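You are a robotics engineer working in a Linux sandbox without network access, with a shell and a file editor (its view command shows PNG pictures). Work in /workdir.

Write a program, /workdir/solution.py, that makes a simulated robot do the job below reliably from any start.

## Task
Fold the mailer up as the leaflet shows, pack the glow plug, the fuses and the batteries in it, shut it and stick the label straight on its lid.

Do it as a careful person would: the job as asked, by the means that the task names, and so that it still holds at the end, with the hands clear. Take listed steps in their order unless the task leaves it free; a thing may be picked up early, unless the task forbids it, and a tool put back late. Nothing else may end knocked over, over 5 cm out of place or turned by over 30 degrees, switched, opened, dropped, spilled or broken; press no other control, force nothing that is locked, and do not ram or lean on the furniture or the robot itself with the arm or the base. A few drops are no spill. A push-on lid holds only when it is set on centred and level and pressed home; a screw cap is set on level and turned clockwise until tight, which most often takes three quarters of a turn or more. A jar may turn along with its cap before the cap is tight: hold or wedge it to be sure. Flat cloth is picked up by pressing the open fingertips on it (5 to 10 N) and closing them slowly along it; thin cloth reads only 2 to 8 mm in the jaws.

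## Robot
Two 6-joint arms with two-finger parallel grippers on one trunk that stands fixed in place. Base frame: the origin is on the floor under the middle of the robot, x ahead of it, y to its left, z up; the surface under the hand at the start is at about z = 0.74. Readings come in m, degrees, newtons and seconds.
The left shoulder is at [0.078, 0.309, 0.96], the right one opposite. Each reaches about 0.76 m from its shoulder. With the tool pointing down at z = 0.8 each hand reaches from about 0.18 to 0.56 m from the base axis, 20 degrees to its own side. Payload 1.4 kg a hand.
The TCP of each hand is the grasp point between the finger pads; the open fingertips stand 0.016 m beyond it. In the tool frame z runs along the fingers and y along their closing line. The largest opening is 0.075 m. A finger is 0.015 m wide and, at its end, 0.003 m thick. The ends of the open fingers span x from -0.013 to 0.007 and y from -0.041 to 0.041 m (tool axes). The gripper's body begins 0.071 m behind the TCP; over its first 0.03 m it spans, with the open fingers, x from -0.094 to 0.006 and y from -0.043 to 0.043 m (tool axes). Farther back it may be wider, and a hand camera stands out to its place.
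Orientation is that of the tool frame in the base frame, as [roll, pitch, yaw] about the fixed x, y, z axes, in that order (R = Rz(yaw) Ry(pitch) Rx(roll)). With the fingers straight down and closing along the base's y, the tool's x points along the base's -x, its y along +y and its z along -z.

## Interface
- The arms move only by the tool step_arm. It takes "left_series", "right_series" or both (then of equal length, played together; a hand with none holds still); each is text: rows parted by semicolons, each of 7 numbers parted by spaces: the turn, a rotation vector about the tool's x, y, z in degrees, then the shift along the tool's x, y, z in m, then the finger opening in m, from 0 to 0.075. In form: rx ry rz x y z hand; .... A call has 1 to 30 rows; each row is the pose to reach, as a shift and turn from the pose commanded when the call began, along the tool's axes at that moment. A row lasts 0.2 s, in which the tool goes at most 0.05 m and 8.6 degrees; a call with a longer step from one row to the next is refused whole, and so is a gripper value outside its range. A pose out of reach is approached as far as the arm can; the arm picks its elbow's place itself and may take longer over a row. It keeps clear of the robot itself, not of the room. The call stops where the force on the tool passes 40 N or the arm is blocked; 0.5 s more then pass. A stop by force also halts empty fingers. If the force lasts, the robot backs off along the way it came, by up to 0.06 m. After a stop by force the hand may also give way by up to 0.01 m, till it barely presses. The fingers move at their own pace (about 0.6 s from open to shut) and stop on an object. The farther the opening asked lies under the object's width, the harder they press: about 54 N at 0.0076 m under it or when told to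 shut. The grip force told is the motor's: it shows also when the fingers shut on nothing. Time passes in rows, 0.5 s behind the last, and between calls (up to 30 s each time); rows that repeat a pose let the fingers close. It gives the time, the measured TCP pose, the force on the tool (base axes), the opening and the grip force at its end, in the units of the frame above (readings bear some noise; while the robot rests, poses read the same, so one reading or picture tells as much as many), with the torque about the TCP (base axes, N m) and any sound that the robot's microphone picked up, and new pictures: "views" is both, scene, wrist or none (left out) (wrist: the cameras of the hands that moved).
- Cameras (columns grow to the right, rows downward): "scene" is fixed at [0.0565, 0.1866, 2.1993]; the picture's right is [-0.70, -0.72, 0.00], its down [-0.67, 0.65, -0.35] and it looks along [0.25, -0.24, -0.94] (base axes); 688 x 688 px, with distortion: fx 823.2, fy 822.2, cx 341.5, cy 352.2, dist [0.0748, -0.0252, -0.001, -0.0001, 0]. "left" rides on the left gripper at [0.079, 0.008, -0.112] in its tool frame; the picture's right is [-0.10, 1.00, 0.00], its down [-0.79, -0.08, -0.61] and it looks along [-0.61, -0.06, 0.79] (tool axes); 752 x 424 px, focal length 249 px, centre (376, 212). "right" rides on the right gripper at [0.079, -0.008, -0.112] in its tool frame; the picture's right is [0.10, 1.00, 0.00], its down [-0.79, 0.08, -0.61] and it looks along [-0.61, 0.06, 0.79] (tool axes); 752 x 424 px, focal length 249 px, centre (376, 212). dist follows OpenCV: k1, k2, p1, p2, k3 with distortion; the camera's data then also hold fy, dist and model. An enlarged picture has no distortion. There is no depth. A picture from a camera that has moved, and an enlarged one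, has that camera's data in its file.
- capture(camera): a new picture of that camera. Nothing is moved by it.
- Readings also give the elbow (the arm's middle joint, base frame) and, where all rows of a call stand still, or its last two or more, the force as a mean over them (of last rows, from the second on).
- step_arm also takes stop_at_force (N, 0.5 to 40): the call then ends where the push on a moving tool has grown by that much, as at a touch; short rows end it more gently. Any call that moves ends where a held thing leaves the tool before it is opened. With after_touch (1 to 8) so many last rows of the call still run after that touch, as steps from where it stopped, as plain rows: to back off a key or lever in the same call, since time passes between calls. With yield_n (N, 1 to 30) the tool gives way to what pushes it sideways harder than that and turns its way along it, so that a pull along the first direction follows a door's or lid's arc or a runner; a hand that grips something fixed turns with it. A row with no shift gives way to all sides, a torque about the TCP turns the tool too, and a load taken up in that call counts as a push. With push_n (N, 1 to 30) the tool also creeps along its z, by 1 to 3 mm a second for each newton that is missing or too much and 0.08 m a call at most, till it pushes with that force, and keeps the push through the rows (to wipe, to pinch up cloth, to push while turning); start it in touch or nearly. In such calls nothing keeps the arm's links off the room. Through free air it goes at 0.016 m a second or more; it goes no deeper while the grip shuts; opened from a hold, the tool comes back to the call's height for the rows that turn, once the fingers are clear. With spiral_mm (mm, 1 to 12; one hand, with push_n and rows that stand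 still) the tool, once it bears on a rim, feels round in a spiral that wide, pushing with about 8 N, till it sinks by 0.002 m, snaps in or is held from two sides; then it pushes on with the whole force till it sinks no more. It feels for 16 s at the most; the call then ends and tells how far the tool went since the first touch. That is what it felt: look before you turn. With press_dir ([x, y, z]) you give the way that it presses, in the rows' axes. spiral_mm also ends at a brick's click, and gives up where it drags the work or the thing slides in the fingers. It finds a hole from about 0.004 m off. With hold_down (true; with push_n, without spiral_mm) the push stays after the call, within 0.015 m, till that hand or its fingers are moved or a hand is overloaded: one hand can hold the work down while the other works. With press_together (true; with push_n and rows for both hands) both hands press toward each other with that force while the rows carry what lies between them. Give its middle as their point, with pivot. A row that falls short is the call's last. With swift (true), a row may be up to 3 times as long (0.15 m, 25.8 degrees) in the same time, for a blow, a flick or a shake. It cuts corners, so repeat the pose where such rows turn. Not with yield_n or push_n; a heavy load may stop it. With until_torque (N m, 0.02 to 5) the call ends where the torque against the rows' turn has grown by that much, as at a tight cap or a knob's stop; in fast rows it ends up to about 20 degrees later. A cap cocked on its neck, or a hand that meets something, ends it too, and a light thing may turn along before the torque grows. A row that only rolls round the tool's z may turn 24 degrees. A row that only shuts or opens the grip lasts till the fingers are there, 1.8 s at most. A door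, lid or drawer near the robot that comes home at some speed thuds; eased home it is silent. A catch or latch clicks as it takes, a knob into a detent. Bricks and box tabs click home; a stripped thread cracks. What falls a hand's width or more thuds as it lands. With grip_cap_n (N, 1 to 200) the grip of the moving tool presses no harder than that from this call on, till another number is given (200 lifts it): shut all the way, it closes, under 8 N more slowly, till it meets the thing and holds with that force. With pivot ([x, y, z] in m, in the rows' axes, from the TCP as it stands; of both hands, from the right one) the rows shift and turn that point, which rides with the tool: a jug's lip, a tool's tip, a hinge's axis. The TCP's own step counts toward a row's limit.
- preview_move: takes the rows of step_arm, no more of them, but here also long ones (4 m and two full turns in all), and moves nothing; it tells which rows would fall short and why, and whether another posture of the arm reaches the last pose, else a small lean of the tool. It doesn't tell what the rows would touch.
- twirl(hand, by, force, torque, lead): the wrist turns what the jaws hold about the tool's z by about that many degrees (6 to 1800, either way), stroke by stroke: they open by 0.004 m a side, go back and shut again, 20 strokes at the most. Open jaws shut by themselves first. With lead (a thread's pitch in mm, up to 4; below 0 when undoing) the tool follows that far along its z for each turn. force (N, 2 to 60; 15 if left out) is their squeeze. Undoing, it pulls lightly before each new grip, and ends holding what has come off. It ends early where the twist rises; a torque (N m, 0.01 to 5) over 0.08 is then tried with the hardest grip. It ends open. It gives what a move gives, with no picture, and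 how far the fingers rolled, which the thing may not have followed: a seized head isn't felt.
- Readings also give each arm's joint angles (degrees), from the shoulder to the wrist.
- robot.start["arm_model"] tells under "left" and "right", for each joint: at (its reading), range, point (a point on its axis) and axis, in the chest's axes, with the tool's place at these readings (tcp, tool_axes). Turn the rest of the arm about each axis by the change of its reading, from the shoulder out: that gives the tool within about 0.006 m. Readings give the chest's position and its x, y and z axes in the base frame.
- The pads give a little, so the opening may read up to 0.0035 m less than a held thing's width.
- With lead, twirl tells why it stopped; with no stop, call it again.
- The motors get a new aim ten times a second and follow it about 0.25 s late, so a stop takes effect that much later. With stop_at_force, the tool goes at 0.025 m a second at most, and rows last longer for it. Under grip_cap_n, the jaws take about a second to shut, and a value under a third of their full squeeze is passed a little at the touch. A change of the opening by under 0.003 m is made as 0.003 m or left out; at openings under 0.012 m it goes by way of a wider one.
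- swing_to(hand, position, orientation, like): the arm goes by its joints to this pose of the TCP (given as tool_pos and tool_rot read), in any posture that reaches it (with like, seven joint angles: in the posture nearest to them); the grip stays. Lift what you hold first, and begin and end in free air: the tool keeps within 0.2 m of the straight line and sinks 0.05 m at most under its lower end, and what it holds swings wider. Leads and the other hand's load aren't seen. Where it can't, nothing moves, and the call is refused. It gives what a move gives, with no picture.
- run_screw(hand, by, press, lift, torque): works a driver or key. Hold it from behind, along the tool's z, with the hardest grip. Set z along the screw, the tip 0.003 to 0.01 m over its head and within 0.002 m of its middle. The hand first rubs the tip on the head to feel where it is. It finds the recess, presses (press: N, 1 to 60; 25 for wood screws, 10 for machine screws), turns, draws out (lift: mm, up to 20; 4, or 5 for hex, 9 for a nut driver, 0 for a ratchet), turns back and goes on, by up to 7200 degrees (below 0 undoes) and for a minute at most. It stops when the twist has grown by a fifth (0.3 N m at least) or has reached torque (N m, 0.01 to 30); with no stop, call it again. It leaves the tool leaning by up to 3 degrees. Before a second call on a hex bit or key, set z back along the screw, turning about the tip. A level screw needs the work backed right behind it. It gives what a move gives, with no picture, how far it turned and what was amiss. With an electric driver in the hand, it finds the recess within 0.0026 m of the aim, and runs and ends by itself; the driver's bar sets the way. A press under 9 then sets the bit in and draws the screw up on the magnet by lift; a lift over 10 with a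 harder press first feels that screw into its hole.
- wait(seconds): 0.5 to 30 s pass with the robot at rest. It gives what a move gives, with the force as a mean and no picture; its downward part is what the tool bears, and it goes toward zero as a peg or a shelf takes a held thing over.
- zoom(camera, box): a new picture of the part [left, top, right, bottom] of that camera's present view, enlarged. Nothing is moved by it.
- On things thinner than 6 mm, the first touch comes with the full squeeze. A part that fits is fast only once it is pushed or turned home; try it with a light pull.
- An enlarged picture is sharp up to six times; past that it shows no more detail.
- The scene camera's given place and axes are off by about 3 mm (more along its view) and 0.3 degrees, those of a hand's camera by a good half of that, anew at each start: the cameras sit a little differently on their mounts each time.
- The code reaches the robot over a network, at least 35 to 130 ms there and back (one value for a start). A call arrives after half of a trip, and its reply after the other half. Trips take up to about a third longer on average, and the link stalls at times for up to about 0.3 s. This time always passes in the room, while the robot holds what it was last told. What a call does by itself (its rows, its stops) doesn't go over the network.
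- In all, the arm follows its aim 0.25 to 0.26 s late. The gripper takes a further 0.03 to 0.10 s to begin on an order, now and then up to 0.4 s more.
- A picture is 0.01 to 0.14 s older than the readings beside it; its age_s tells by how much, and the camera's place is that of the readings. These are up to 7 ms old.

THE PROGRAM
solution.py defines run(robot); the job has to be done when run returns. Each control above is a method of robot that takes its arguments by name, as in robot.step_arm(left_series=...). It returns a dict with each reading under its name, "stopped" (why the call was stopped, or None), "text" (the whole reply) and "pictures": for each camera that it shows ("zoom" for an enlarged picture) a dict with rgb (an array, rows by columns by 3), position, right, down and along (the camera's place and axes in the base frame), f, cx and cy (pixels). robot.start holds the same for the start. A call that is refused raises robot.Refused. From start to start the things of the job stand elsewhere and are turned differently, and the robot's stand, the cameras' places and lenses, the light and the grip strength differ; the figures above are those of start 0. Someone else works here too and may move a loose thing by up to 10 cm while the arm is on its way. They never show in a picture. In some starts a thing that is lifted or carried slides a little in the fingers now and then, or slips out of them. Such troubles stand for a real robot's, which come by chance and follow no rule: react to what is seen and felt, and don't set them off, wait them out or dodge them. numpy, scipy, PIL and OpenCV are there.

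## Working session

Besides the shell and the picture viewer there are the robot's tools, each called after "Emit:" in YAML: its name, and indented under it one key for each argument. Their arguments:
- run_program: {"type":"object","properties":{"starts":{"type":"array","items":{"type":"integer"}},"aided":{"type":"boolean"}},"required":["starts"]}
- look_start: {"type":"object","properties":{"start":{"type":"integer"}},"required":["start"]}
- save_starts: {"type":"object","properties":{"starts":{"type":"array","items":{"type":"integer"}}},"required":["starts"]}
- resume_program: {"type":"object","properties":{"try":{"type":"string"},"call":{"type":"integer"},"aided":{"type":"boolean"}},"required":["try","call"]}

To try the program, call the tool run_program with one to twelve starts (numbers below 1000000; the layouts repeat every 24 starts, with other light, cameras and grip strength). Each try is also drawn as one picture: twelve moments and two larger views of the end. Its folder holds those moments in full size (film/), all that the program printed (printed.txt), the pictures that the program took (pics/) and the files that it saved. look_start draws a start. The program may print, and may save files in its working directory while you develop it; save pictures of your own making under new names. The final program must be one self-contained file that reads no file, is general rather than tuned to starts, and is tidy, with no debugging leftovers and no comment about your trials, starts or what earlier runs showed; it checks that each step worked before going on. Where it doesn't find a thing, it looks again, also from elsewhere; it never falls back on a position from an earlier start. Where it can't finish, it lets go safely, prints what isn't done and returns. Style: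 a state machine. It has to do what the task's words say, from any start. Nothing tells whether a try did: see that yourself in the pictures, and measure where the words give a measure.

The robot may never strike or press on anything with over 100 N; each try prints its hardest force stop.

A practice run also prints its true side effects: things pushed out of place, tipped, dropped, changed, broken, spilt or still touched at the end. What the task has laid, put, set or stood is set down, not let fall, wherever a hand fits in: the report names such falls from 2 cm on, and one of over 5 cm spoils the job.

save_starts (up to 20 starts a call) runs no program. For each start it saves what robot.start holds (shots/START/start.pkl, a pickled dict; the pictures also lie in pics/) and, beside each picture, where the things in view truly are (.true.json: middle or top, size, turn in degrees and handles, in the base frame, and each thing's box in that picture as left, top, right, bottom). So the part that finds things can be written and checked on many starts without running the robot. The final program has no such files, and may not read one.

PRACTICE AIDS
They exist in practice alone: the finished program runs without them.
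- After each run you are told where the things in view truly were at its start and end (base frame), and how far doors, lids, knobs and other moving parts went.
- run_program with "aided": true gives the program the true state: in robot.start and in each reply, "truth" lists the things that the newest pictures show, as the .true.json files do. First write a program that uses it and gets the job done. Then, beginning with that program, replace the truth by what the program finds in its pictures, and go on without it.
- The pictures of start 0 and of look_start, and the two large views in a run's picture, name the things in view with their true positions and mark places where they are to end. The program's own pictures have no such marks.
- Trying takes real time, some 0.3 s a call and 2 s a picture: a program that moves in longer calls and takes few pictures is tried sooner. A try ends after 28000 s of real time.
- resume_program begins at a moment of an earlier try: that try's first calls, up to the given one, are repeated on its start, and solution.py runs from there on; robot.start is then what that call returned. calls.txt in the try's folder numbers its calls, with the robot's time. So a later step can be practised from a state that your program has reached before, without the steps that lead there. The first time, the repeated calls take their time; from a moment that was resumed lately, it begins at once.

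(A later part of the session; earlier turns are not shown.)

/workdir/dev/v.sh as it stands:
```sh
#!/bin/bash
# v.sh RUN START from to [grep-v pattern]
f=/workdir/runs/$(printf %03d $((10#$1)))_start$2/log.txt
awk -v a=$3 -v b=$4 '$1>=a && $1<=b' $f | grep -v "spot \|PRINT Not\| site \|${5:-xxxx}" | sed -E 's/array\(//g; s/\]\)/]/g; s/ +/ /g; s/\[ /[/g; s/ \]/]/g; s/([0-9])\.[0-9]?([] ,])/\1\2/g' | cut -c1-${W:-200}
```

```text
truly, at the start (base frame, m): mailer middle [0.466, 0.059, 0.741], turned -142.0 degrees; glow plug middle [0.559, 0.439, 0.749], turned 87.0 degrees; mailer inside top [0.468, 0.056, 0.743], turned -142.0 degrees; fuses middle [0.54, 0.306, 0.748], turned -128.0 degrees; batteries middle [0.387, 0.372, 0.748], turned 42.0 degrees; label middle [0.485, -0.282, 0.815], turned -83.0 degrees; mailer right inner wall middle [0.319, -0.057, 0.741], turned to 0.0 degrees (shut 90.0, open 0.0); mailer right wall top middle [0.344, -0.037, 0.741], turned to 0.0 degrees (shut 90.0, open 0.0); mailer right outer wall middle [0.37, -0.017, 0.741], turned to -0.0 degrees (shut 90.0, open 0.0); mailer right front ear middle [0.323, 0.054, 0.741], turned to -0.0 degrees (shut 90.0, open 0.0); mailer right back ear middle [0.428, -0.078, 0.741], turned to 0.0 degrees (shut 90.0, open 0.0); mailer front wall middle [0.413, 0.126, 0.741], turned to 0.0 degrees (shut 90.0, open 0.0); mailer right lid wing middle [0.491, -0.138, 0.741], turned to 0.0 degrees (shut 90.0, open 0.0); mailer back wall middle [0.519, -0.008, 0.741], turned to -0.0 degrees (shut 90.0, open 0.0); mailer lid middle [0.571, -0.073, 0.741], turned to -0.0 degrees (shut 90.0, open 0.0); mailer left front ear middle [0.503, 0.197, 0.741], turned to -0.0 degrees (shut 90.0, open 0.0)
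truly, at the end (base frame, m): label middle [0.416, -0.002, 0.799], turned -86.0 degrees; mailer left wall top middle [0.407, 0.086, 0.799], turned to 90.9 degrees (shut 90.0, open 0.0); mailer right wall top middle [0.418, -0.094, 0.8], turned to 80.6 degrees (shut 90.0, open 0.0); label feeder middle [0.526, -0.277, 0.777], turned -83.0 degrees; mailer left outer wall middle [0.407, 0.09, 0.771], turned to 89.5 degrees (shut 90.0, open 0.0); mailer right outer wall middle [0.418, -0.097, 0.771], turned to 89.6 degrees (shut 90.0, open 0.0); mailer left inner wall middle [0.407, 0.083, 0.771], turned to 88.4 degrees (shut 90.0, open 0.0); mailer right inner wall middle [0.417, -0.09, 0.772], turned to 98.6 degrees (shut 90.0, open 0.0); mailer left lid wing middle [0.408, 0.075, 0.776], turned to 99.8 degrees (shut 90.0, open 0.0); mailer front wall middle [0.355, -0.007, 0.77], turned to 89.4 degrees (shut 90.0, open 0.0); mailer tuck flap middle [0.359, -0.007, 0.769], turned to 88.0 degrees (shut 90.0, open 0.0); mailer lid middle [0.413, -0.004, 0.797], turned to 91.5 degrees (shut 90.0, open 0.0); mailer back wall middle [0.468, 0.0, 0.771], turned to 90.9 degrees (shut 90.0, open 0.0)
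truly, parts that move: mailer right inner wall turns from 90 (shut) to 0 (open) degrees: 0 at the start, -1.4 to 106.7 on the way, 98.6 at the end; mailer right wall top turns from 90 (shut) to 0 (open) degrees: 0 at the start, 0 to 99.4 on the way, 80.6 at the end; mailer right outer wall turns from 90 (shut) to 0 (open) degrees: -0 at the start, -0 to 90.4 on the way, 89.6 at the end; mailer right front ear turns from 90 (shut) to 0 (open) degrees: -0 at the start, -8.5 to 137.8 on the way, 89.5 at the end; mailer right back ear turns from 90 (shut) to 0 (open) degrees: 0 at the start, 0 to 141.1 on the way, 89.5 at the end; mailer front wall turns from 90 (shut) to 0 (open) degrees: 0 at the start, 0 to 138.9 on the way, 89.4 at the end; mailer right lid wing turns from 90 (shut) to 0 (open) degrees: 0 at the start, 0 to 172 on the way, 98.5 at the end; mailer back wall turns from 90 (shut) to 0 (open) degrees: -0 at the start, -0.1 to 131.1 on the way, 90.9 at the end

start 1066: the program ran to its end; ended at 1333 s after 924 calls; force stops 0; side effects: none; picture: runs/147_start1066/film.png
truly, at the start (base frame, m): mailer middle [0.536, 0.057, 0.741], turned 133.0 degrees; glow plug middle [0.309, 0.243, 0.749], turned 146.0 degrees; mailer inside top [0.533, 0.054, 0.743], turned 133.0 degrees; fuses middle [0.671, 0.287, 0.748], turned 74.0 degrees; batteries middle [0.519, 0.287, 0.748], turned 74.0 degrees; label middle [0.327, -0.368, 0.815], turned -99.0 degrees; mailer right inner wall middle [0.408, 0.194, 0.741], turned to 0.0 degrees (shut 90.0, open 0.0); mailer right wall top middle [0.43, 0.17, 0.741], turned to 0.0 degrees (shut 90.0, open 0.0); mailer tuck flap middle [0.353, -0.113, 0.741], turned to -0.0 degrees (shut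 90.0, open 0.0); mailer right outer wall middle [0.452, 0.147, 0.741], turned to -0.0 degrees (shut 90.0, open 0.0); mailer right back ear middle [0.396, 0.084, 0.741], turned to 0.0 degrees (shut 90.0, open 0.0); mailer right lid wing middle [0.341, 0.016, 0.741], turned to 0.0 degrees (shut 90.0, open 0.0); mailer lid middle [0.412, -0.058, 0.741], turned to -0.0 degrees (shut 90.0, open 0.0); mailer right front ear middle [0.519, 0.199, 0.741], turned to -0.0 degrees (shut 90.0, open 0.0); mailer left lid wing middle [0.482, -0.135, 0.741], turned to 0.0 degrees (shut 90.0, open 0.0); mailer back wall middle [0.473, -0.001, 0.741], turned to -0.0 degrees (shut 90.0, open 0.0)
truly, at the end (base frame, m): mailer middle [0.423, -0.001, 0.741], turned -87.0 degrees; label middle [0.421, -0.002, 0.799], turned -87.0 degrees; label feeder middle [0.368, -0.375, 0.777], turned -99.0 degrees; mailer left wall top middle [0.418, 0.089, 0.799], turned to 93.0 degrees (shut 90.0, open 0.0); mailer right wall top middle [0.429, -0.091, 0.8], turned to 80.4 degrees (shut 90.0, open 0.0); mailer left outer wall middle [0.418, 0.092, 0.771], turned to 89.5 degrees (shut 90.0, open 0.0); mailer right outer wall middle [0.429, -0.094, 0.771], turned to 89.6 degrees (shut 90.0, open 0.0); mailer left inner wall middle [0.419, 0.085, 0.771], turned to 86.3 degrees (shut 90.0, open 0.0); mailer right inner wall middle [0.428, -0.087, 0.772], turned to 98.8 degrees (shut 90.0, open 0.0); mailer left lid wing middle [0.42, 0.077, 0.776], turned to 99.9 degrees (shut 90.0, open 0.0); mailer front wall middle [0.367, -0.004, 0.77], turned to 89.4 degrees (shut 90.0, open 0.0); mailer tuck flap middle [0.37, -0.004, 0.769], turned to 88.0 degrees (shut 90.0, open 0.0); mailer lid middle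 [0.424, -0.001, 0.797], turned to 91.5 degrees (shut 90.0, open 0.0); mailer back wall middle [0.479, 0.002, 0.771], turned to 90.9 degrees (shut 90.0, open 0.0)
truly, parts that move: mailer right inner wall turns from 90 (shut) to 0 (open) degrees: 0 at the start, -1.5 to 108.3 on the way, 98.8 at the end; mailer right wall top turns from 90 (shut) to 0 (open) degrees: 0 at the start, -0.1 to 99.5 on the way, 80.4 at the end; mailer tuck flap turns from 90 (shut) to 0 (open) degrees: -0 at the start, -0 to 116.3 on the way, 88 at the end; mailer right outer wall turns from 90 (shut) to 0 (open) degrees: -0 at the start, -0 to 90.4 on the way, 89.6 at the end; mailer right back ear turns from 90 (shut) to 0 (open) degrees: 0 at the start, 0 to 142.3 on the way, 89.5 at the end; mailer right lid wing turns from 90 (shut) to 0 (open) degrees: 0 at the start, 0 to 172 on the way, 99.7 at the end; mailer lid turns from 90 (shut) to 0 (open) degrees: -0 at the start, -12 to 91.5 on the way, 91.5 at the end; mailer right front ear turns from 90 (shut) to 0 (open) degrees: -0 at the start, -3.5 to 148.3 on the way, 89.5 at the end

start 1067: the program ran to its end; ended at 1244 s after 863 calls; force stops 0; side effects: none; picture: runs/147_start1067/film.png
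truly, at the start (base frame, m): mailer middle [0.456, 0.106, 0.741], turned -151.0 degrees; glow plug middle [0.379, 0.293, 0.749], turned 85.0 degrees; mailer inside top [0.458, 0.103, 0.743], turned -151.0 degrees; fuses middle [0.295, 0.378, 0.748], turned 121.0 degrees; batteries middle [0.543, 0.336, 0.748], turned 151.0 degrees; label middle [0.394, -0.347, 0.815], turned -105.0 degrees; mailer right inner wall middle [0.293, 0.016, 0.741], turned to 0.0 degrees (shut 90.0, open 0.0); mailer right wall top middle [0.321, 0.032, 0.741], turned to 0.0 degrees (shut 90.0, open 0.0); mailer right outer wall middle [0.349, 0.047, 0.741], turned to -0.0 degrees (shut 90.0, open 0.0); mailer right back ear middle [0.396, -0.023, 0.741], turned to 0.0 degrees (shut 90.0, open 0.0); mailer right front ear middle [0.315, 0.125, 0.741], turned to -0.0 degrees (shut 90.0, open 0.0); mailer front wall middle [0.415, 0.181, 0.741], turned to 0.0 degrees (shut 90.0, open 0.0); mailer right lid wing middle [0.448, -0.093, 0.741], turned to 0.0 degrees (shut 90.0, open 0.0); mailer back wall middle [0.498, 0.031, 0.741], turned to -0.0 degrees (shut 90.0, open 0.0); mailer left front ear middle [0.516, 0.235, 0.741], turned to -0.0 degrees (shut 90.0, open 0.0); mailer lid middle [0.538, -0.042, 0.741], turned to -0.0 degrees (shut 90.0, open 0.0)
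truly, at the end (base frame, m): mailer middle [0.478, 0.085, 0.741], turned -103.0 degrees; glow plug middle [0.47, 0.522, 0.749], turned 86.0 degrees; mailer inside top [0.481, 0.085, 0.743], turned -103.0 degrees; fuses middle [0.329, 0.472, 0.748], turned 122.0 degrees; batteries middle [0.553, 0.43, 0.748], turned 149.0 degrees; label middle [0.394, -0.347, 0.815], turned -105.0 degrees; label feeder middle [0.433, -0.357, 0.777], turned -105.0 degrees; mailer left inner wall middle [0.51, 0.223, 0.82], turned to 1.4 degrees (shut 90.0, open 0.0); mailer left wall top middle [0.507, 0.213, 0.79], turned to 19.1 degrees (shut 90.0, open 0.0); mailer right lid wing middle [0.515, -0.029, 0.855], turned to 0.1 degrees (shut 90.0, open 0.0); mailer right wall top middle [0.457, -0.002, 0.8], turned to 81.6 degrees (shut 90.0, open 0.0); mailer left front ear middle [0.467, 0.176, 0.769], turned to 99.0 degrees (shut 90.0, open 0.0); mailer right outer wall middle [0.456, -0.006, 0.771], turned to 89.6 degrees (shut 90.0, open 0.0); mailer right inner wall middle [0.458, 0.001, 0.772], turned to 97.6 degrees (shut 90.0, open 0.0); mailer left outer wall middle [0.503, 0.194, 0.764], turned to 51.2 degrees (shut 90.0, open 0.0); mailer left lid wing middle [0.536, 0.155, 0.857], turned to 93.4 degrees (shut 90.0, open 0.0)
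truly, parts that move: mailer right inner wall turns from 90 (shut) to 0 (open) degrees: 0 at the start, -0.4 to 111.3 on the way, 97.6 at the end; mailer right wall top turns from 90 (shut) to 0 (open) degrees: 0 at the start, 0 to 99.7 on the way, 81.6 at the end; mailer right outer wall turns from 90 (shut) to 0 (open) degrees: -0 at the start, -0 to 90.7 on the way, 89.6 at the end; mailer right back ear turns from 90 (shut) to 0 (open) degrees: 0 at the start, 0 to 140.3 on the way, 89.5 at the end; mailer right front ear turns from 90 (shut) to 0 (open) degrees: -0 at the start, -1.4 to 159.5 on the way, 89.5 at the end; mailer front wall turns from 90 (shut) to 0 (open) degrees: 0 at the start, 0 to 135 on the way, 91.3 at the end; mailer right lid wing turns from 90 (shut) to 0 (open) degrees: 0 at the start, 0 to 0.1 on the way, 0.1 at the end; mailer back wall turns from 90 (shut) to 0 (open) degrees: -0 at the start, -0 to 133.8 on the way, 87.5 at the end
Stopped: bending the left outer to 250 degrees: it does not succeed
Not done: rolling the side walls in
Not done: packing the goods
Not done: folding the wings of the lid
Not done: folding the tuck flap
Not done: shutting the lid
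Not done: peeling the label off
Not done: laying the label on the lid
Not done: sticking the label down straight
```

```bash
cd /workdir; cmp solution.py /tmp/solution_147.py && echo same; ls runs | tail -14; ls runs/147_start1067; ls runs/147_start1067/pics | wc -l; cat runs/147_start1067/printed.txt; for d in runs/147_*; do echo $d $(wc -c < $d/printed.txt); done
```

```text
same
145_start1055
146_start1055
147_start1056
147_start1057
147_start1058
147_start1059
147_start1060
147_start1061
147_start1062
147_start1063
147_start1064
147_start1065
147_start1066
147_start1067
calls.txt
film
film.png
pics
printed.txt
solution.py
406
Stopped: bending the left outer to 250 degrees: it does not succeed
Not done: rolling the side walls in
Not done: packing the goods
Not done: folding the wings of the lid
Not done: folding the tuck flap
Not done: shutting the lid
Not done: peeling the label off
Not done: laying the label on the lid
Not done: sticking the label down straight
runs/147_start1056 0
runs/147_start1057 0
runs/147_start1058 0
runs/147_start1059 0
runs/147_start1060 0
runs/147_start1061 0
runs/147_start1062 0
runs/147_start1063 0
runs/147_start1064 0
runs/147_start1065 0
runs/147_start1066 0
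runs/147_start1067 343
```

View /workdir/runs/147_start1067/film.png

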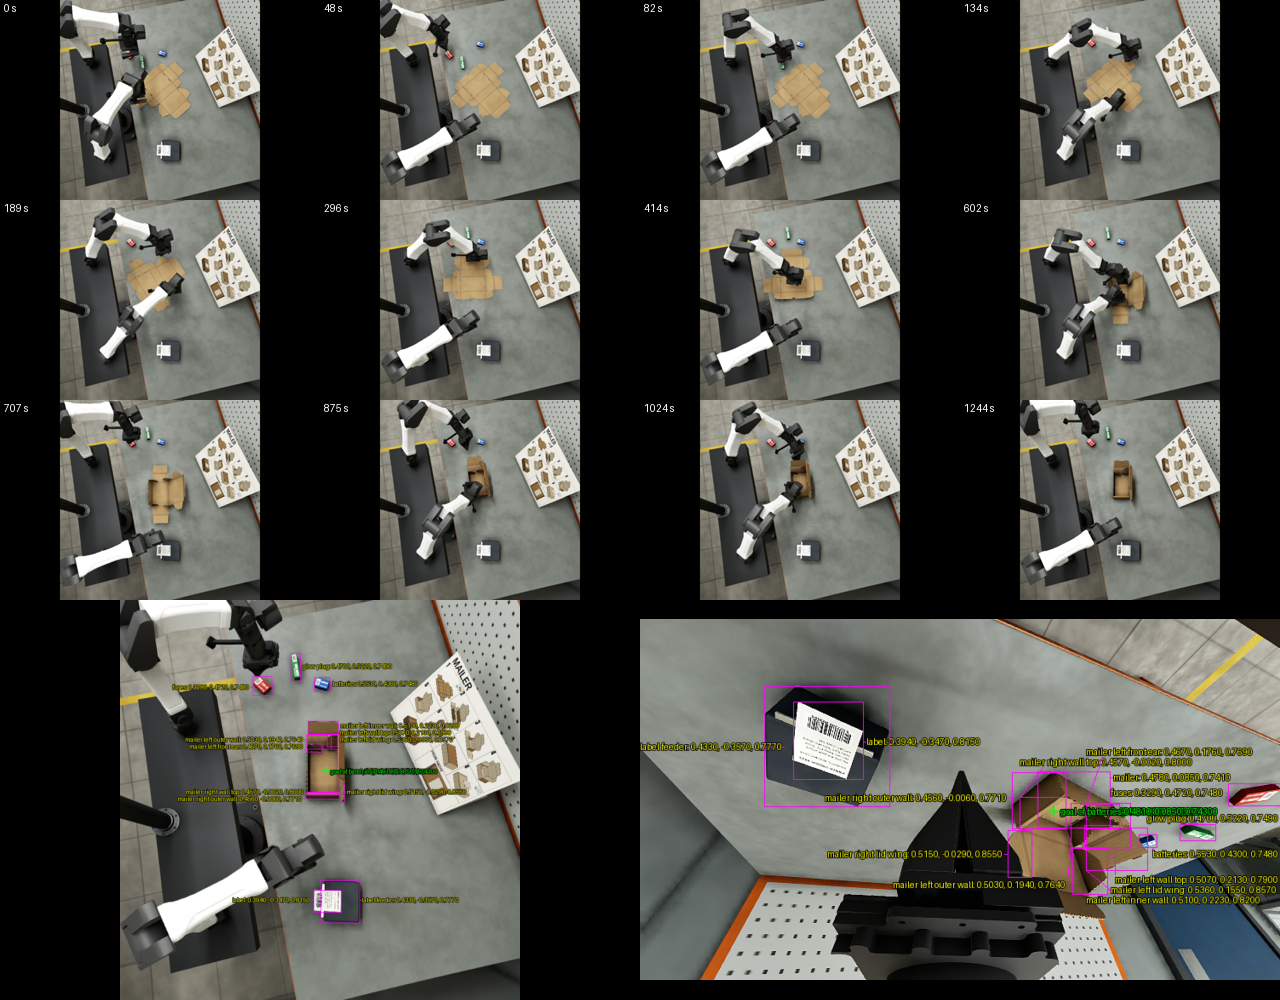

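```bash
cd /workdir; ls runs/147_start1067/pics | grep png | tr '\n' ' ' | head -c 5000; echo; wc -l runs/147_start1067/calls.txt; sed -n 1,3p runs/147_start1067/calls.txt | cut -c1-200; cat dev/ov.sh; cat dev/wv.sh
```

```text
000_left.png 000_right.png 000_scene.png 008_left.png 009_right.png 010_scene.png 019_left.png 033_left.png 040_left.png 046_left.png 066_left.png 072_left.png 085_left.png 091_left.png 092_right.png 110_left.png 111_right.png 115_left.png 116_right.png 140_left.png 141_right.png 146_left.png 147_right.png 172_left.png 173_right.png 177_left.png 178_right.png 195_left.png 196_right.png 205_left.png 220_left.png 223_left.png 224_right.png 246_left.png 247_right.png 254_left.png 255_right.png 281_left.png 282_right.png 287_left.png 288_right.png 293_left.png 294_right.png 315_left.png 316_right.png 323_left.png 324_right.png 341_left.png 342_right.png 346_left.png 347_right.png 360_left.png 361_right.png 365_left.png 366_right.png 382_left.png 383_right.png 390_left.png 391_right.png 399_left.png 400_right.png 403_left.png 404_right.png 418_left.png 419_right.png 423_left.png 424_right.png 438_left.png 439_right.png 443_left.png 444_right.png 447_left.png 448_right.png 462_left.png 463_right.png 467_left.png 468_right.png 482_left.png 483_right.png 487_left.png 488_right.png 494_left.png 495_right.png 505_left.png 506_right.png 510_left.png 511_right.png 515_left.png 516_right.png 525_left.png 526_right.png 531_left.png 532_right.png 535_left.png 536_right.png 546_left.png 547_right.png 551_left.png 552_right.png 559_left.png 560_right.png 568_left.png 569_right.png 573_left.png 574_right.png 577_left.png 578_right.png 582_left.png 583_right.png 586_left.png 587_right.png 593_left.png 594_right.png 606_left.png 607_right.png 611_left.png 612_right.png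 623_left.png 624_right.png 631_left.png 632_right.png 643_left.png 644_right.png 650_left.png 651_right.png 654_left.png 655_right.png 660_left.png 661_right.png 664_left.png 665_right.png 678_left.png 679_right.png 683_left.png 684_right.png 689_left.png 690_right.png 700_left.png 701_right.png 707_left.png 708_right.png 711_left.png 712_right.png 725_left.png 726_right.png 729_left.png 730_right.png 736_left.png 737_right.png 747_left.png 748_right.png 755_left.png 756_right.png 759_left.png 760_right.png 765_left.png 766_right.png 769_left.png 770_right.png 775_left.png 776_right.png 779_left.png 780_right.png 789_left.png 790_right.png 793_left.png 794_right.png 800_left.png 801_right.png 814_left.png 815_right.png 821_left.png 822_right.png 825_left.png 826_right.png 831_left.png 832_right.png 835_left.png 836_right.png 849_left.png 850_right.png 853_left.png 854_right.png 860_left.png 861_right.png 869_left.png 870_right.png 876_left.png 877_right.png 880_left.png 881_right.png 886_left.png 887_right.png 891_left.png 892_right.png 897_left.png 898_right.png 901_left.png 902_right.png 911_left.png 912_right.png 916_left.png 917_right.png 
863 runs/147_start1067/calls.txt
1 3.1 s swing_to
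2 4.2 s wait
3 5.3 s wait
#!/bin/bash
# state overview: dev/ov.sh RUN START...
r=$1; shift
for s in "$@"; do echo; echo "== $s"; grep -E "TROUBLE|PRINT Stopped|^ *[0-9.]+ -- " runs/$(printf %03d $r)_start$s/log.txt | awk '{ if ($2=="--") { if ($3!=last) {if (n>1) printf "x%d", n; printf " %d:%s", $1, $3; n=1} else n++; last=$3 } else {if (n>1) printf "x%d", n; n=0; last=""; print "\n   ", substr($0,1,170)} } END {if (n>1) printf "x%d", n}'; done; echo
#!/bin/bash
W=170 /workdir/dev/v.sh $1 $2 ${3:-0} ${4:-3000} "see[0-9]* \|resumed" | sed -E 's/(fr|ba|R[BF]|L[BF]|[RL]ou|[RL]to|[RL]in)=-?[0-9]+(\([0-9]*\))? ?//g; s/aim \[[^]]*\] //; s/ t-?[0-9]+$//'
```

```bash
cd /workdir; wc -l src/*; cat src/60_job.py
```

```text
   129 src/00_geom.py
   314 src/10_arm.py
    98 src/20_model.py
   321 src/30_vision.py
   145 src/35_things.py
   393 src/38_moves.py
   624 src/40_skills.py
   312 src/45_goods.py
   163 src/50_plan.py
   372 src/60_job.py
  2871 total


# ---------------------------------------------------------------- the job

class GiveUp(Exception):
    """A step has failed too often."""


class Job(Planner):
    """The state machine. Each state does one thing and names the next state; take_stock goes by what has been seen."""

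    def __init__(self, robot):
        super().__init__(robot)
        self.attempts = Counter()
        self.wanted = None          # the course on which the mailer is to be moved
        self.leeway = 1             # scales how far the mailer may lie from where it is wanted
        self.cramped = False        # whether the hands have found no room to turn it
        self.blocking = None        # the cartons to be moved, and the zone that they are to leave
        self.inspected = False
        self.packing = False        # whether a carton in the hand is on its way into the mailer
        self.label_state = 'on the feeder'

    def run(self):
        state = 'survey'
        try:
            while state != 'done':
                state = self.step(state)
        except GiveUp as reason:
            print('Stopped:', reason)
            self.leave()
        for _, work in self.undone():
            print('Not done:', work)

    def step(self, state):
        try:
            return getattr(self, state)()
        except (Trouble, ValueError, self.rig.robot.Refused) as trouble:
            LOG('TROUBLE', state, repr(trouble), __import__('traceback').format_exc() if isinstance(trouble, ValueError) else '')
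            self.leeway = 0.4 if isinstance(trouble, OutOfReach) else self.leeway
            self.attempt('trouble in ' + state, 8, str(trouble))
            return 'recover'

    def attempt(self, name, limit, reason='it does not succeed'):
        """Counts an attempt at something, and tells how many went before."""
        self.attempts[name] += 1
        if self.attempts[name] > limit:
            raise GiveUp('%s: %s' % (name, reason))
        return self.attempts[name] - 1

    def undone(self):
        """The states whose work is not done, in their order, each with its work."""
        angles, shut = self.angles, self.angles['lid'] > 80
        steps = [('raise_walls', 'raising the front and the back wall', wall_move(angles, self.side, self.front_enough)),
                 ('fold_ears', 'folding the ears in', ear_move(angles)),
                 ('seat_tabs', 'pressing the tabs home', self.unseated()),
                 ('roll_sides', 'rolling the side walls in', side_move(angles)),
                 ('pack', 'packing the goods', not all(carton.packed for carton in self.cartons)),
                 ('fold_wings', 'folding the wings of the lid', not shut and wing_move(angles, self.wings_enough)),
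                 ('fold_flap', 'folding the tuck flap', not shut and angles['flap'] < 42),
                 ('shut_lid', 'shutting the lid', not shut),
                 ('peel_label', 'peeling the label off', self.label_state == 'on the feeder'),
                 ('check_label', 'peeling the label off', self.label_state == 'touched'),
                 ('lay_label', 'laying the label on the lid', self.label_state not in ('on the lid', 'stuck')),
                 ('smooth_label', 'sticking the label down straight', self.label_state != 'stuck')]
        return [(state, work) for state, work, pending in steps if pending]

    def unseated(self):
        return [sign for sign in SIDES if rolled(self.angles, sign) and self.tabs[sign] < 2]

    def take_stock(self):
        if self.load:
            return 'set_carton_in' if self.packing and self.lies_at(CLOSING_PLACE, 50, 14) else 'put_carton_back'
        return (self.undone() + [('finish', '')])[0][0]

    # -------- getting ready

    def survey(self):
        pictures = {name: Picture(data, name, self.rig.arms.get(name)) for name, data in self.rig.robot.start['pictures'].items()}
        self.mailer.place(450, 0, 0)
        self.mailer.place(*self.mailer.search(pictures['scene'], (450, 0, 0), 200, 180), 6, 3)
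        self.mailer.observe(pictures['scene'])
        self.mailer.observe(pictures['left'], pictures['right'])
        for thing in self.things:
            self.spot(thing, pictures['scene'])
        for arm in self.hand.values():
            self.rig.swing_to(arm, arm.posture(pose([330, 250 * arm.side, 170], attitude(150 * arm.side))))
        self.look()
        return 'lay_plan'

    def lay_plan(self):
        missing = [thing for thing in self.things if thing.T is None]
        if missing:
            self.find(*missing)
            self.park(self.left, self.right)
        self.plan()
        return 'take_stock'

    def head_for(self, goal, X=None):
        """The state that brings the mailer nearer to a goal, or clears the way there and the points X of cartons."""
        self.wanted = self.course(self.mailer.M, goal, self.angles)
        zone = card_points(self.angles, self.wanted).reshape(-1, 3)
        return self.clear(zone if X is None else np.vstack([zone, X])) or 'move_mailer'

    def clear(self, zone):
        """The state that clears a zone of cartons, or None if there are none in it."""
        self.blocking = self.in_the_way(zone), zone
        return 'move_carton' if self.blocking[0] else None

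    def move_carton(self):
        self.attempt('moving the cartons', 24)
        (cartons, zone), self.packing = self.blocking, False
        later = np.vstack([zone] + [X for name, (_, X) in self.sites.items() if name not in self.attempts and not self.inspected])
        _, action = min([self.way_out(carton, zone, later) for carton in cartons], key=lambda way: way[0])
        if action is None:
            raise Trouble('the %s cannot be moved' % cartons[0].name)
        if self.right.true_pose()[1, 3] > -150:
            self.park(self.right)
        action()
        return 'take_stock'

    def move_mailer(self):
        self.attempt('moving the mailer', 28)
        LOG('move', self.wanted[0][:2, 3], bearing(self.wanted[0][:3, 0]), '->', self.wanted[-1][:2, 3], bearing(self.wanted[-1][:3, 0]))
        course = self.wanted
        self.leeway = max(self.leeway, 1) + 0.25 if len(course) < 4 else 1
        if len(course) < 2:
            return 'take_stock'
        turns = [gap(A, B)[1] > 0.1 for A, B in zip(course, course[1:])]
        leg = course[:(turns + [not turns[0]]).index(not turns[0]) + 1]
        if has_handle(self.angles):
            self.steer(course)
        elif turns[0]:
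            self.cramped = not self.swivel(leg)
        else:
            self.slide(leg)
        return 'take_stock'

    def lies_at(self, goal, distance, angle):
        """Whether the mailer lies within these bounds of a goal. Small corrections widen them, and a lack of reach narrows them."""
        return (gap(self.mailer.M, goal) < np.array([distance, angle]) * self.leeway).all()

    def make_room(self, move):
        """The state that makes room for a move, or None if it can be made where the mailer lies."""
        if move.name not in self.sites:
            return 'lay_plan'
        M, (goal, swept) = self.mailer.M, self.sites[move.name]
        if self.cramped:
            goal, _ = self.site([move], [pose([x, y, 0], M[:3, :3]) for x in (385, 405, 425) for y in range(-80, 201, 20)], M)
            self.sites[move.name], self.cramped = (goal, swept), False
        if self.margin(goal, move.keys) < 3 and self.attempt('planning ' + move.name, np.inf) < 1:
            return 'lay_plan'
        needed = 0 if self.lies_at(goal, 12, 5) else ENOUGH / min(self.leeway, 1)
        if self.lies_at(goal, 6, 4) or self.lies_at(goal, np.inf, 13) and self.margin(M, move.keys) > needed:
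            return self.clear(self.swept(M, move.keys, self.angles))
        return self.head_for(goal, self.swept(goal, move.keys, self.angles))

    def make_ready_to_close(self):
        """The state that brings the mailer to where it is packed and shut, or None if it is there."""
        return None if self.lies_at(CLOSING_PLACE, 20, 7) or self.angles['lid'] > 25 else self.head_for(CLOSING_PLACE)

    def make_ready_to_label(self, style, place):
        """The state that brings the mailer to its place for the label, or None if it is there. It is turned between the arms."""
        M = self.mailer.M
        if self.lies_at(place, 20, 5) and self.margin(M, labelling(style)) > 0:
            return None
        return self.head_for(pose(CLOSING_PLACE[:3, 3], place[:3, :3]) if gap(M, place)[1] > 4 else place)

    # -------- folding

    def make(self, move):
        if state := self.make_room(move):
            return state
        before = self.attempt(move.name, 5)
        if isinstance(move.bend, Roll):
            self.roll(move)
        elif isinstance(move.bend, Prise):
            self.prise(move, (0, 12, -12)[before % 3])
        else:
            self.fold(move)
        return self.check(move)

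    def check(self, move):
        """Takes a second look at a crease that is not clearly seen, or heard, to stay where a move was to leave it."""
        crease = move.bend.crease
        silent = isinstance(move.bend, Roll) and not self.tabs[move.sign]
        if silent or abs(self.angles[crease] - move.bend.outcome(move.goal)[crease]) > 14 or self.mailer.doubt[crease] > 5:
            self.review(crease)
        return 'take_stock'

    def raise_walls(self):
        move = wall_move(self.angles, self.side, self.front_enough)
        if move.bend.crease == 'front' and self.attempts[move.name] > 2:
            self.front_enough = 55
        return self.make(move)

    def fold_ears(self):
        self.front_enough = 45      # handling the mailer lets the wall sag
        return self.make(ear_move(self.angles))

    def roll_sides(self):
        return self.make(side_move(self.angles))

    def seat_tabs(self):
        """Tabs that have not been heard to click are pressed home. If they stay silent throughout, they were home."""
        sign = self.unseated()[0]
        before = self.attempt('the tabs on the ' + SIDES[sign], 9)
        if before == 3:
            self.relock(self.hand[sign], sign)
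        else:
            self.seat(self.hand[sign], sign, (0, -26, 10)[before % 3])
        if before >= 6 and rolled(self.angles, sign):
            self.tabs[sign] = 2
            self.count_tabs(sign)
        return 'take_stock'

    # -------- packing

    def pack(self):
        if state := self.make_ready_to_close():
            return state
        loose = [carton for carton in self.cartons if not carton.packed]
        if not self.inspected or any(carton.T is None for carton in loose):
            self.park(self.left)
            self.go((self.right, self.at(shifted(on_wall(1), [60, -10, 90]))))
            self.find(*loose)
            self.inspected = True
        next_ones = loose[:1] if loose[0].in_front else loose
        for carton in next_ones:
            G = self.carton_grasp(carton, carton.T)
            if G is not None:
                self.attempt('picking up the ' + carton.name, 8)
                self.packing = True
                self.pick(carton, G, carton.T)
                return 'take_stock'
        self.blocking = next_ones, card_points(self.angles, [self.mailer.M])[0]
        return 'move_carton'

    def set_carton_in(self):
        self.set_in()
        return 'check_packing'

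    def put_carton_back(self):
        carton = self.load[0]
        self.put_back()
        self.find(carton)
        return 'take_stock'

    def check_packing(self):
        T = self.inspect()
        alone = not any(carton.packed for carton in self.cartons[1:])
        if T is not None and self.cartons[0].packed and alone and T[1, 3] > -24 and self.attempt('making room inside', 9) < 3:
            self.nudge(T)
            return 'check_packing'
        for carton in self.cartons:
            carton.T = None if carton.packed else carton.T
        return 'take_stock'

    # -------- shutting and labelling

    def fold_wings(self):
        if state := self.make_ready_to_close():
            return state
        move = wing_move(self.angles, self.wings_enough)
        if self.attempt(move.name, 7) % 2:
            self.wings_enough -= 3
        self.fold(move)
        return self.check(move)

    def fold_flap(self):
        if state := self.make_ready_to_close():
            return state
        self.attempt('folding the flap', 4)
        self.review('flap')
        self.crease_flap(self.right, self.left, 1)
        return 'take_stock'

    def shut_lid(self):
        if state := self.make_ready_to_close():
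            return state
        self.attempt('shutting the lid', 4)
        self.tuck(self.right, self.left, 1)
        return 'take_stock'

    def peel_label(self):
        style, place = self.label_plan(STYLES, -83)
        if state := self.make_ready_to_label(style, place):
            return state
        self.attempt('peeling the label', 6)
        self.styles.append(style)
        self.park(self.left)
        if self.face_label(style):
            self.label_state = 'touched'
            self.peel(style)
        return 'take_stock'

    def check_label(self):
        """A label that has gone from the feeder is in the fingers, even if peeling was broken off."""
        if self.label_left_behind(self.styles[-1]):
            self.label_state, self.right.shape = 'on the feeder', HAND_POINTS
        else:
            self.label_state = 'in the hand'
        return 'take_stock'

    def lay_label(self):
        style = self.styles[-1]
        if self.margin(self.mailer.M, labelling(style)[:3]) < 0:
            return self.head_for(self.label_plan([style])[1])
        self.attempt('laying the label', 3)
        self.lay(style)
        self.label_state = 'on the lid'
        return 'take_stock'

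    def smooth_label(self):
        self.attempt('smoothing the label', 2, 'it is not seen to lie straight on the lid')
        self.smooth()
        T = self.label_on_lid()
        if T is not None and abs(wrap(bearing(T[:3, 0]), 180)) < 10:
            self.label_state = 'stuck'
        return 'take_stock'

    def finish(self):
        self.park(self.left, self.right)
        self.look()
        return 'take_stock' if self.undone() else 'done'

    # -------- when something has gone wrong

    def let_go(self, arm):
        """A hand that carries nothing eases off, opens if it grips the card, and backs away along its fingers."""
        path = Path(arm).to(arm.true_pose(), rows=2, within=np.inf)
        if arm.width > 1:
            path.grip(max(arm.opening, arm.width + 20)).dwell(3)
        back = np.clip(230 - path.pose[2, 3], 0, 85)
        self.rig.play(path.by(back * (UP / 4 - path.pose[:3, 2]), within=np.inf), grip_cap_n=200)
        self.rig.play(self.up(arm, 110))

    def recover(self):
        """Gets the hands clear and looks at everything afresh."""
        if self.load:
            self.rig.play(Path(self.left).grip(0).dwell(5), grip_cap_n=GENTLE)
            if self.left.width < 5:
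                self.load, self.left.shape = None, HAND_POINTS
        busy = [self.left] * bool(self.load) + [self.right] * (self.label_state == 'in the hand')
        for arm in self.hand.values():
            if arm not in busy:
                self.let_go(arm)
        self.mailer.disturb(10, 4)
        self.review(*[name for name in WALLS + ('lid', 'flap') if self.angles['back'] > 8])
        if not self.sites:
            return 'lay_plan'
        if self.load:
            return 'take_stock'
        if self.inspected and not all(carton.packed for carton in self.cartons):
            self.inspected = False
            return 'check_packing'
        self.find(*[carton for carton in self.cartons if not carton.packed])
        return 'take_stock'

    def leave(self):
        """Sets down what is held, and takes the hands away."""
        try:
            if self.load:
                self.put_back()
            for arm in self.hand.values():
                self.let_go(arm)
            self.park(self.left, self.right)
        except (Trouble, ValueError, self.rig.robot.Refused) as trouble:
            print('The hands are not clear:', trouble)


def run(robot):
    Job(robot).run()
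```

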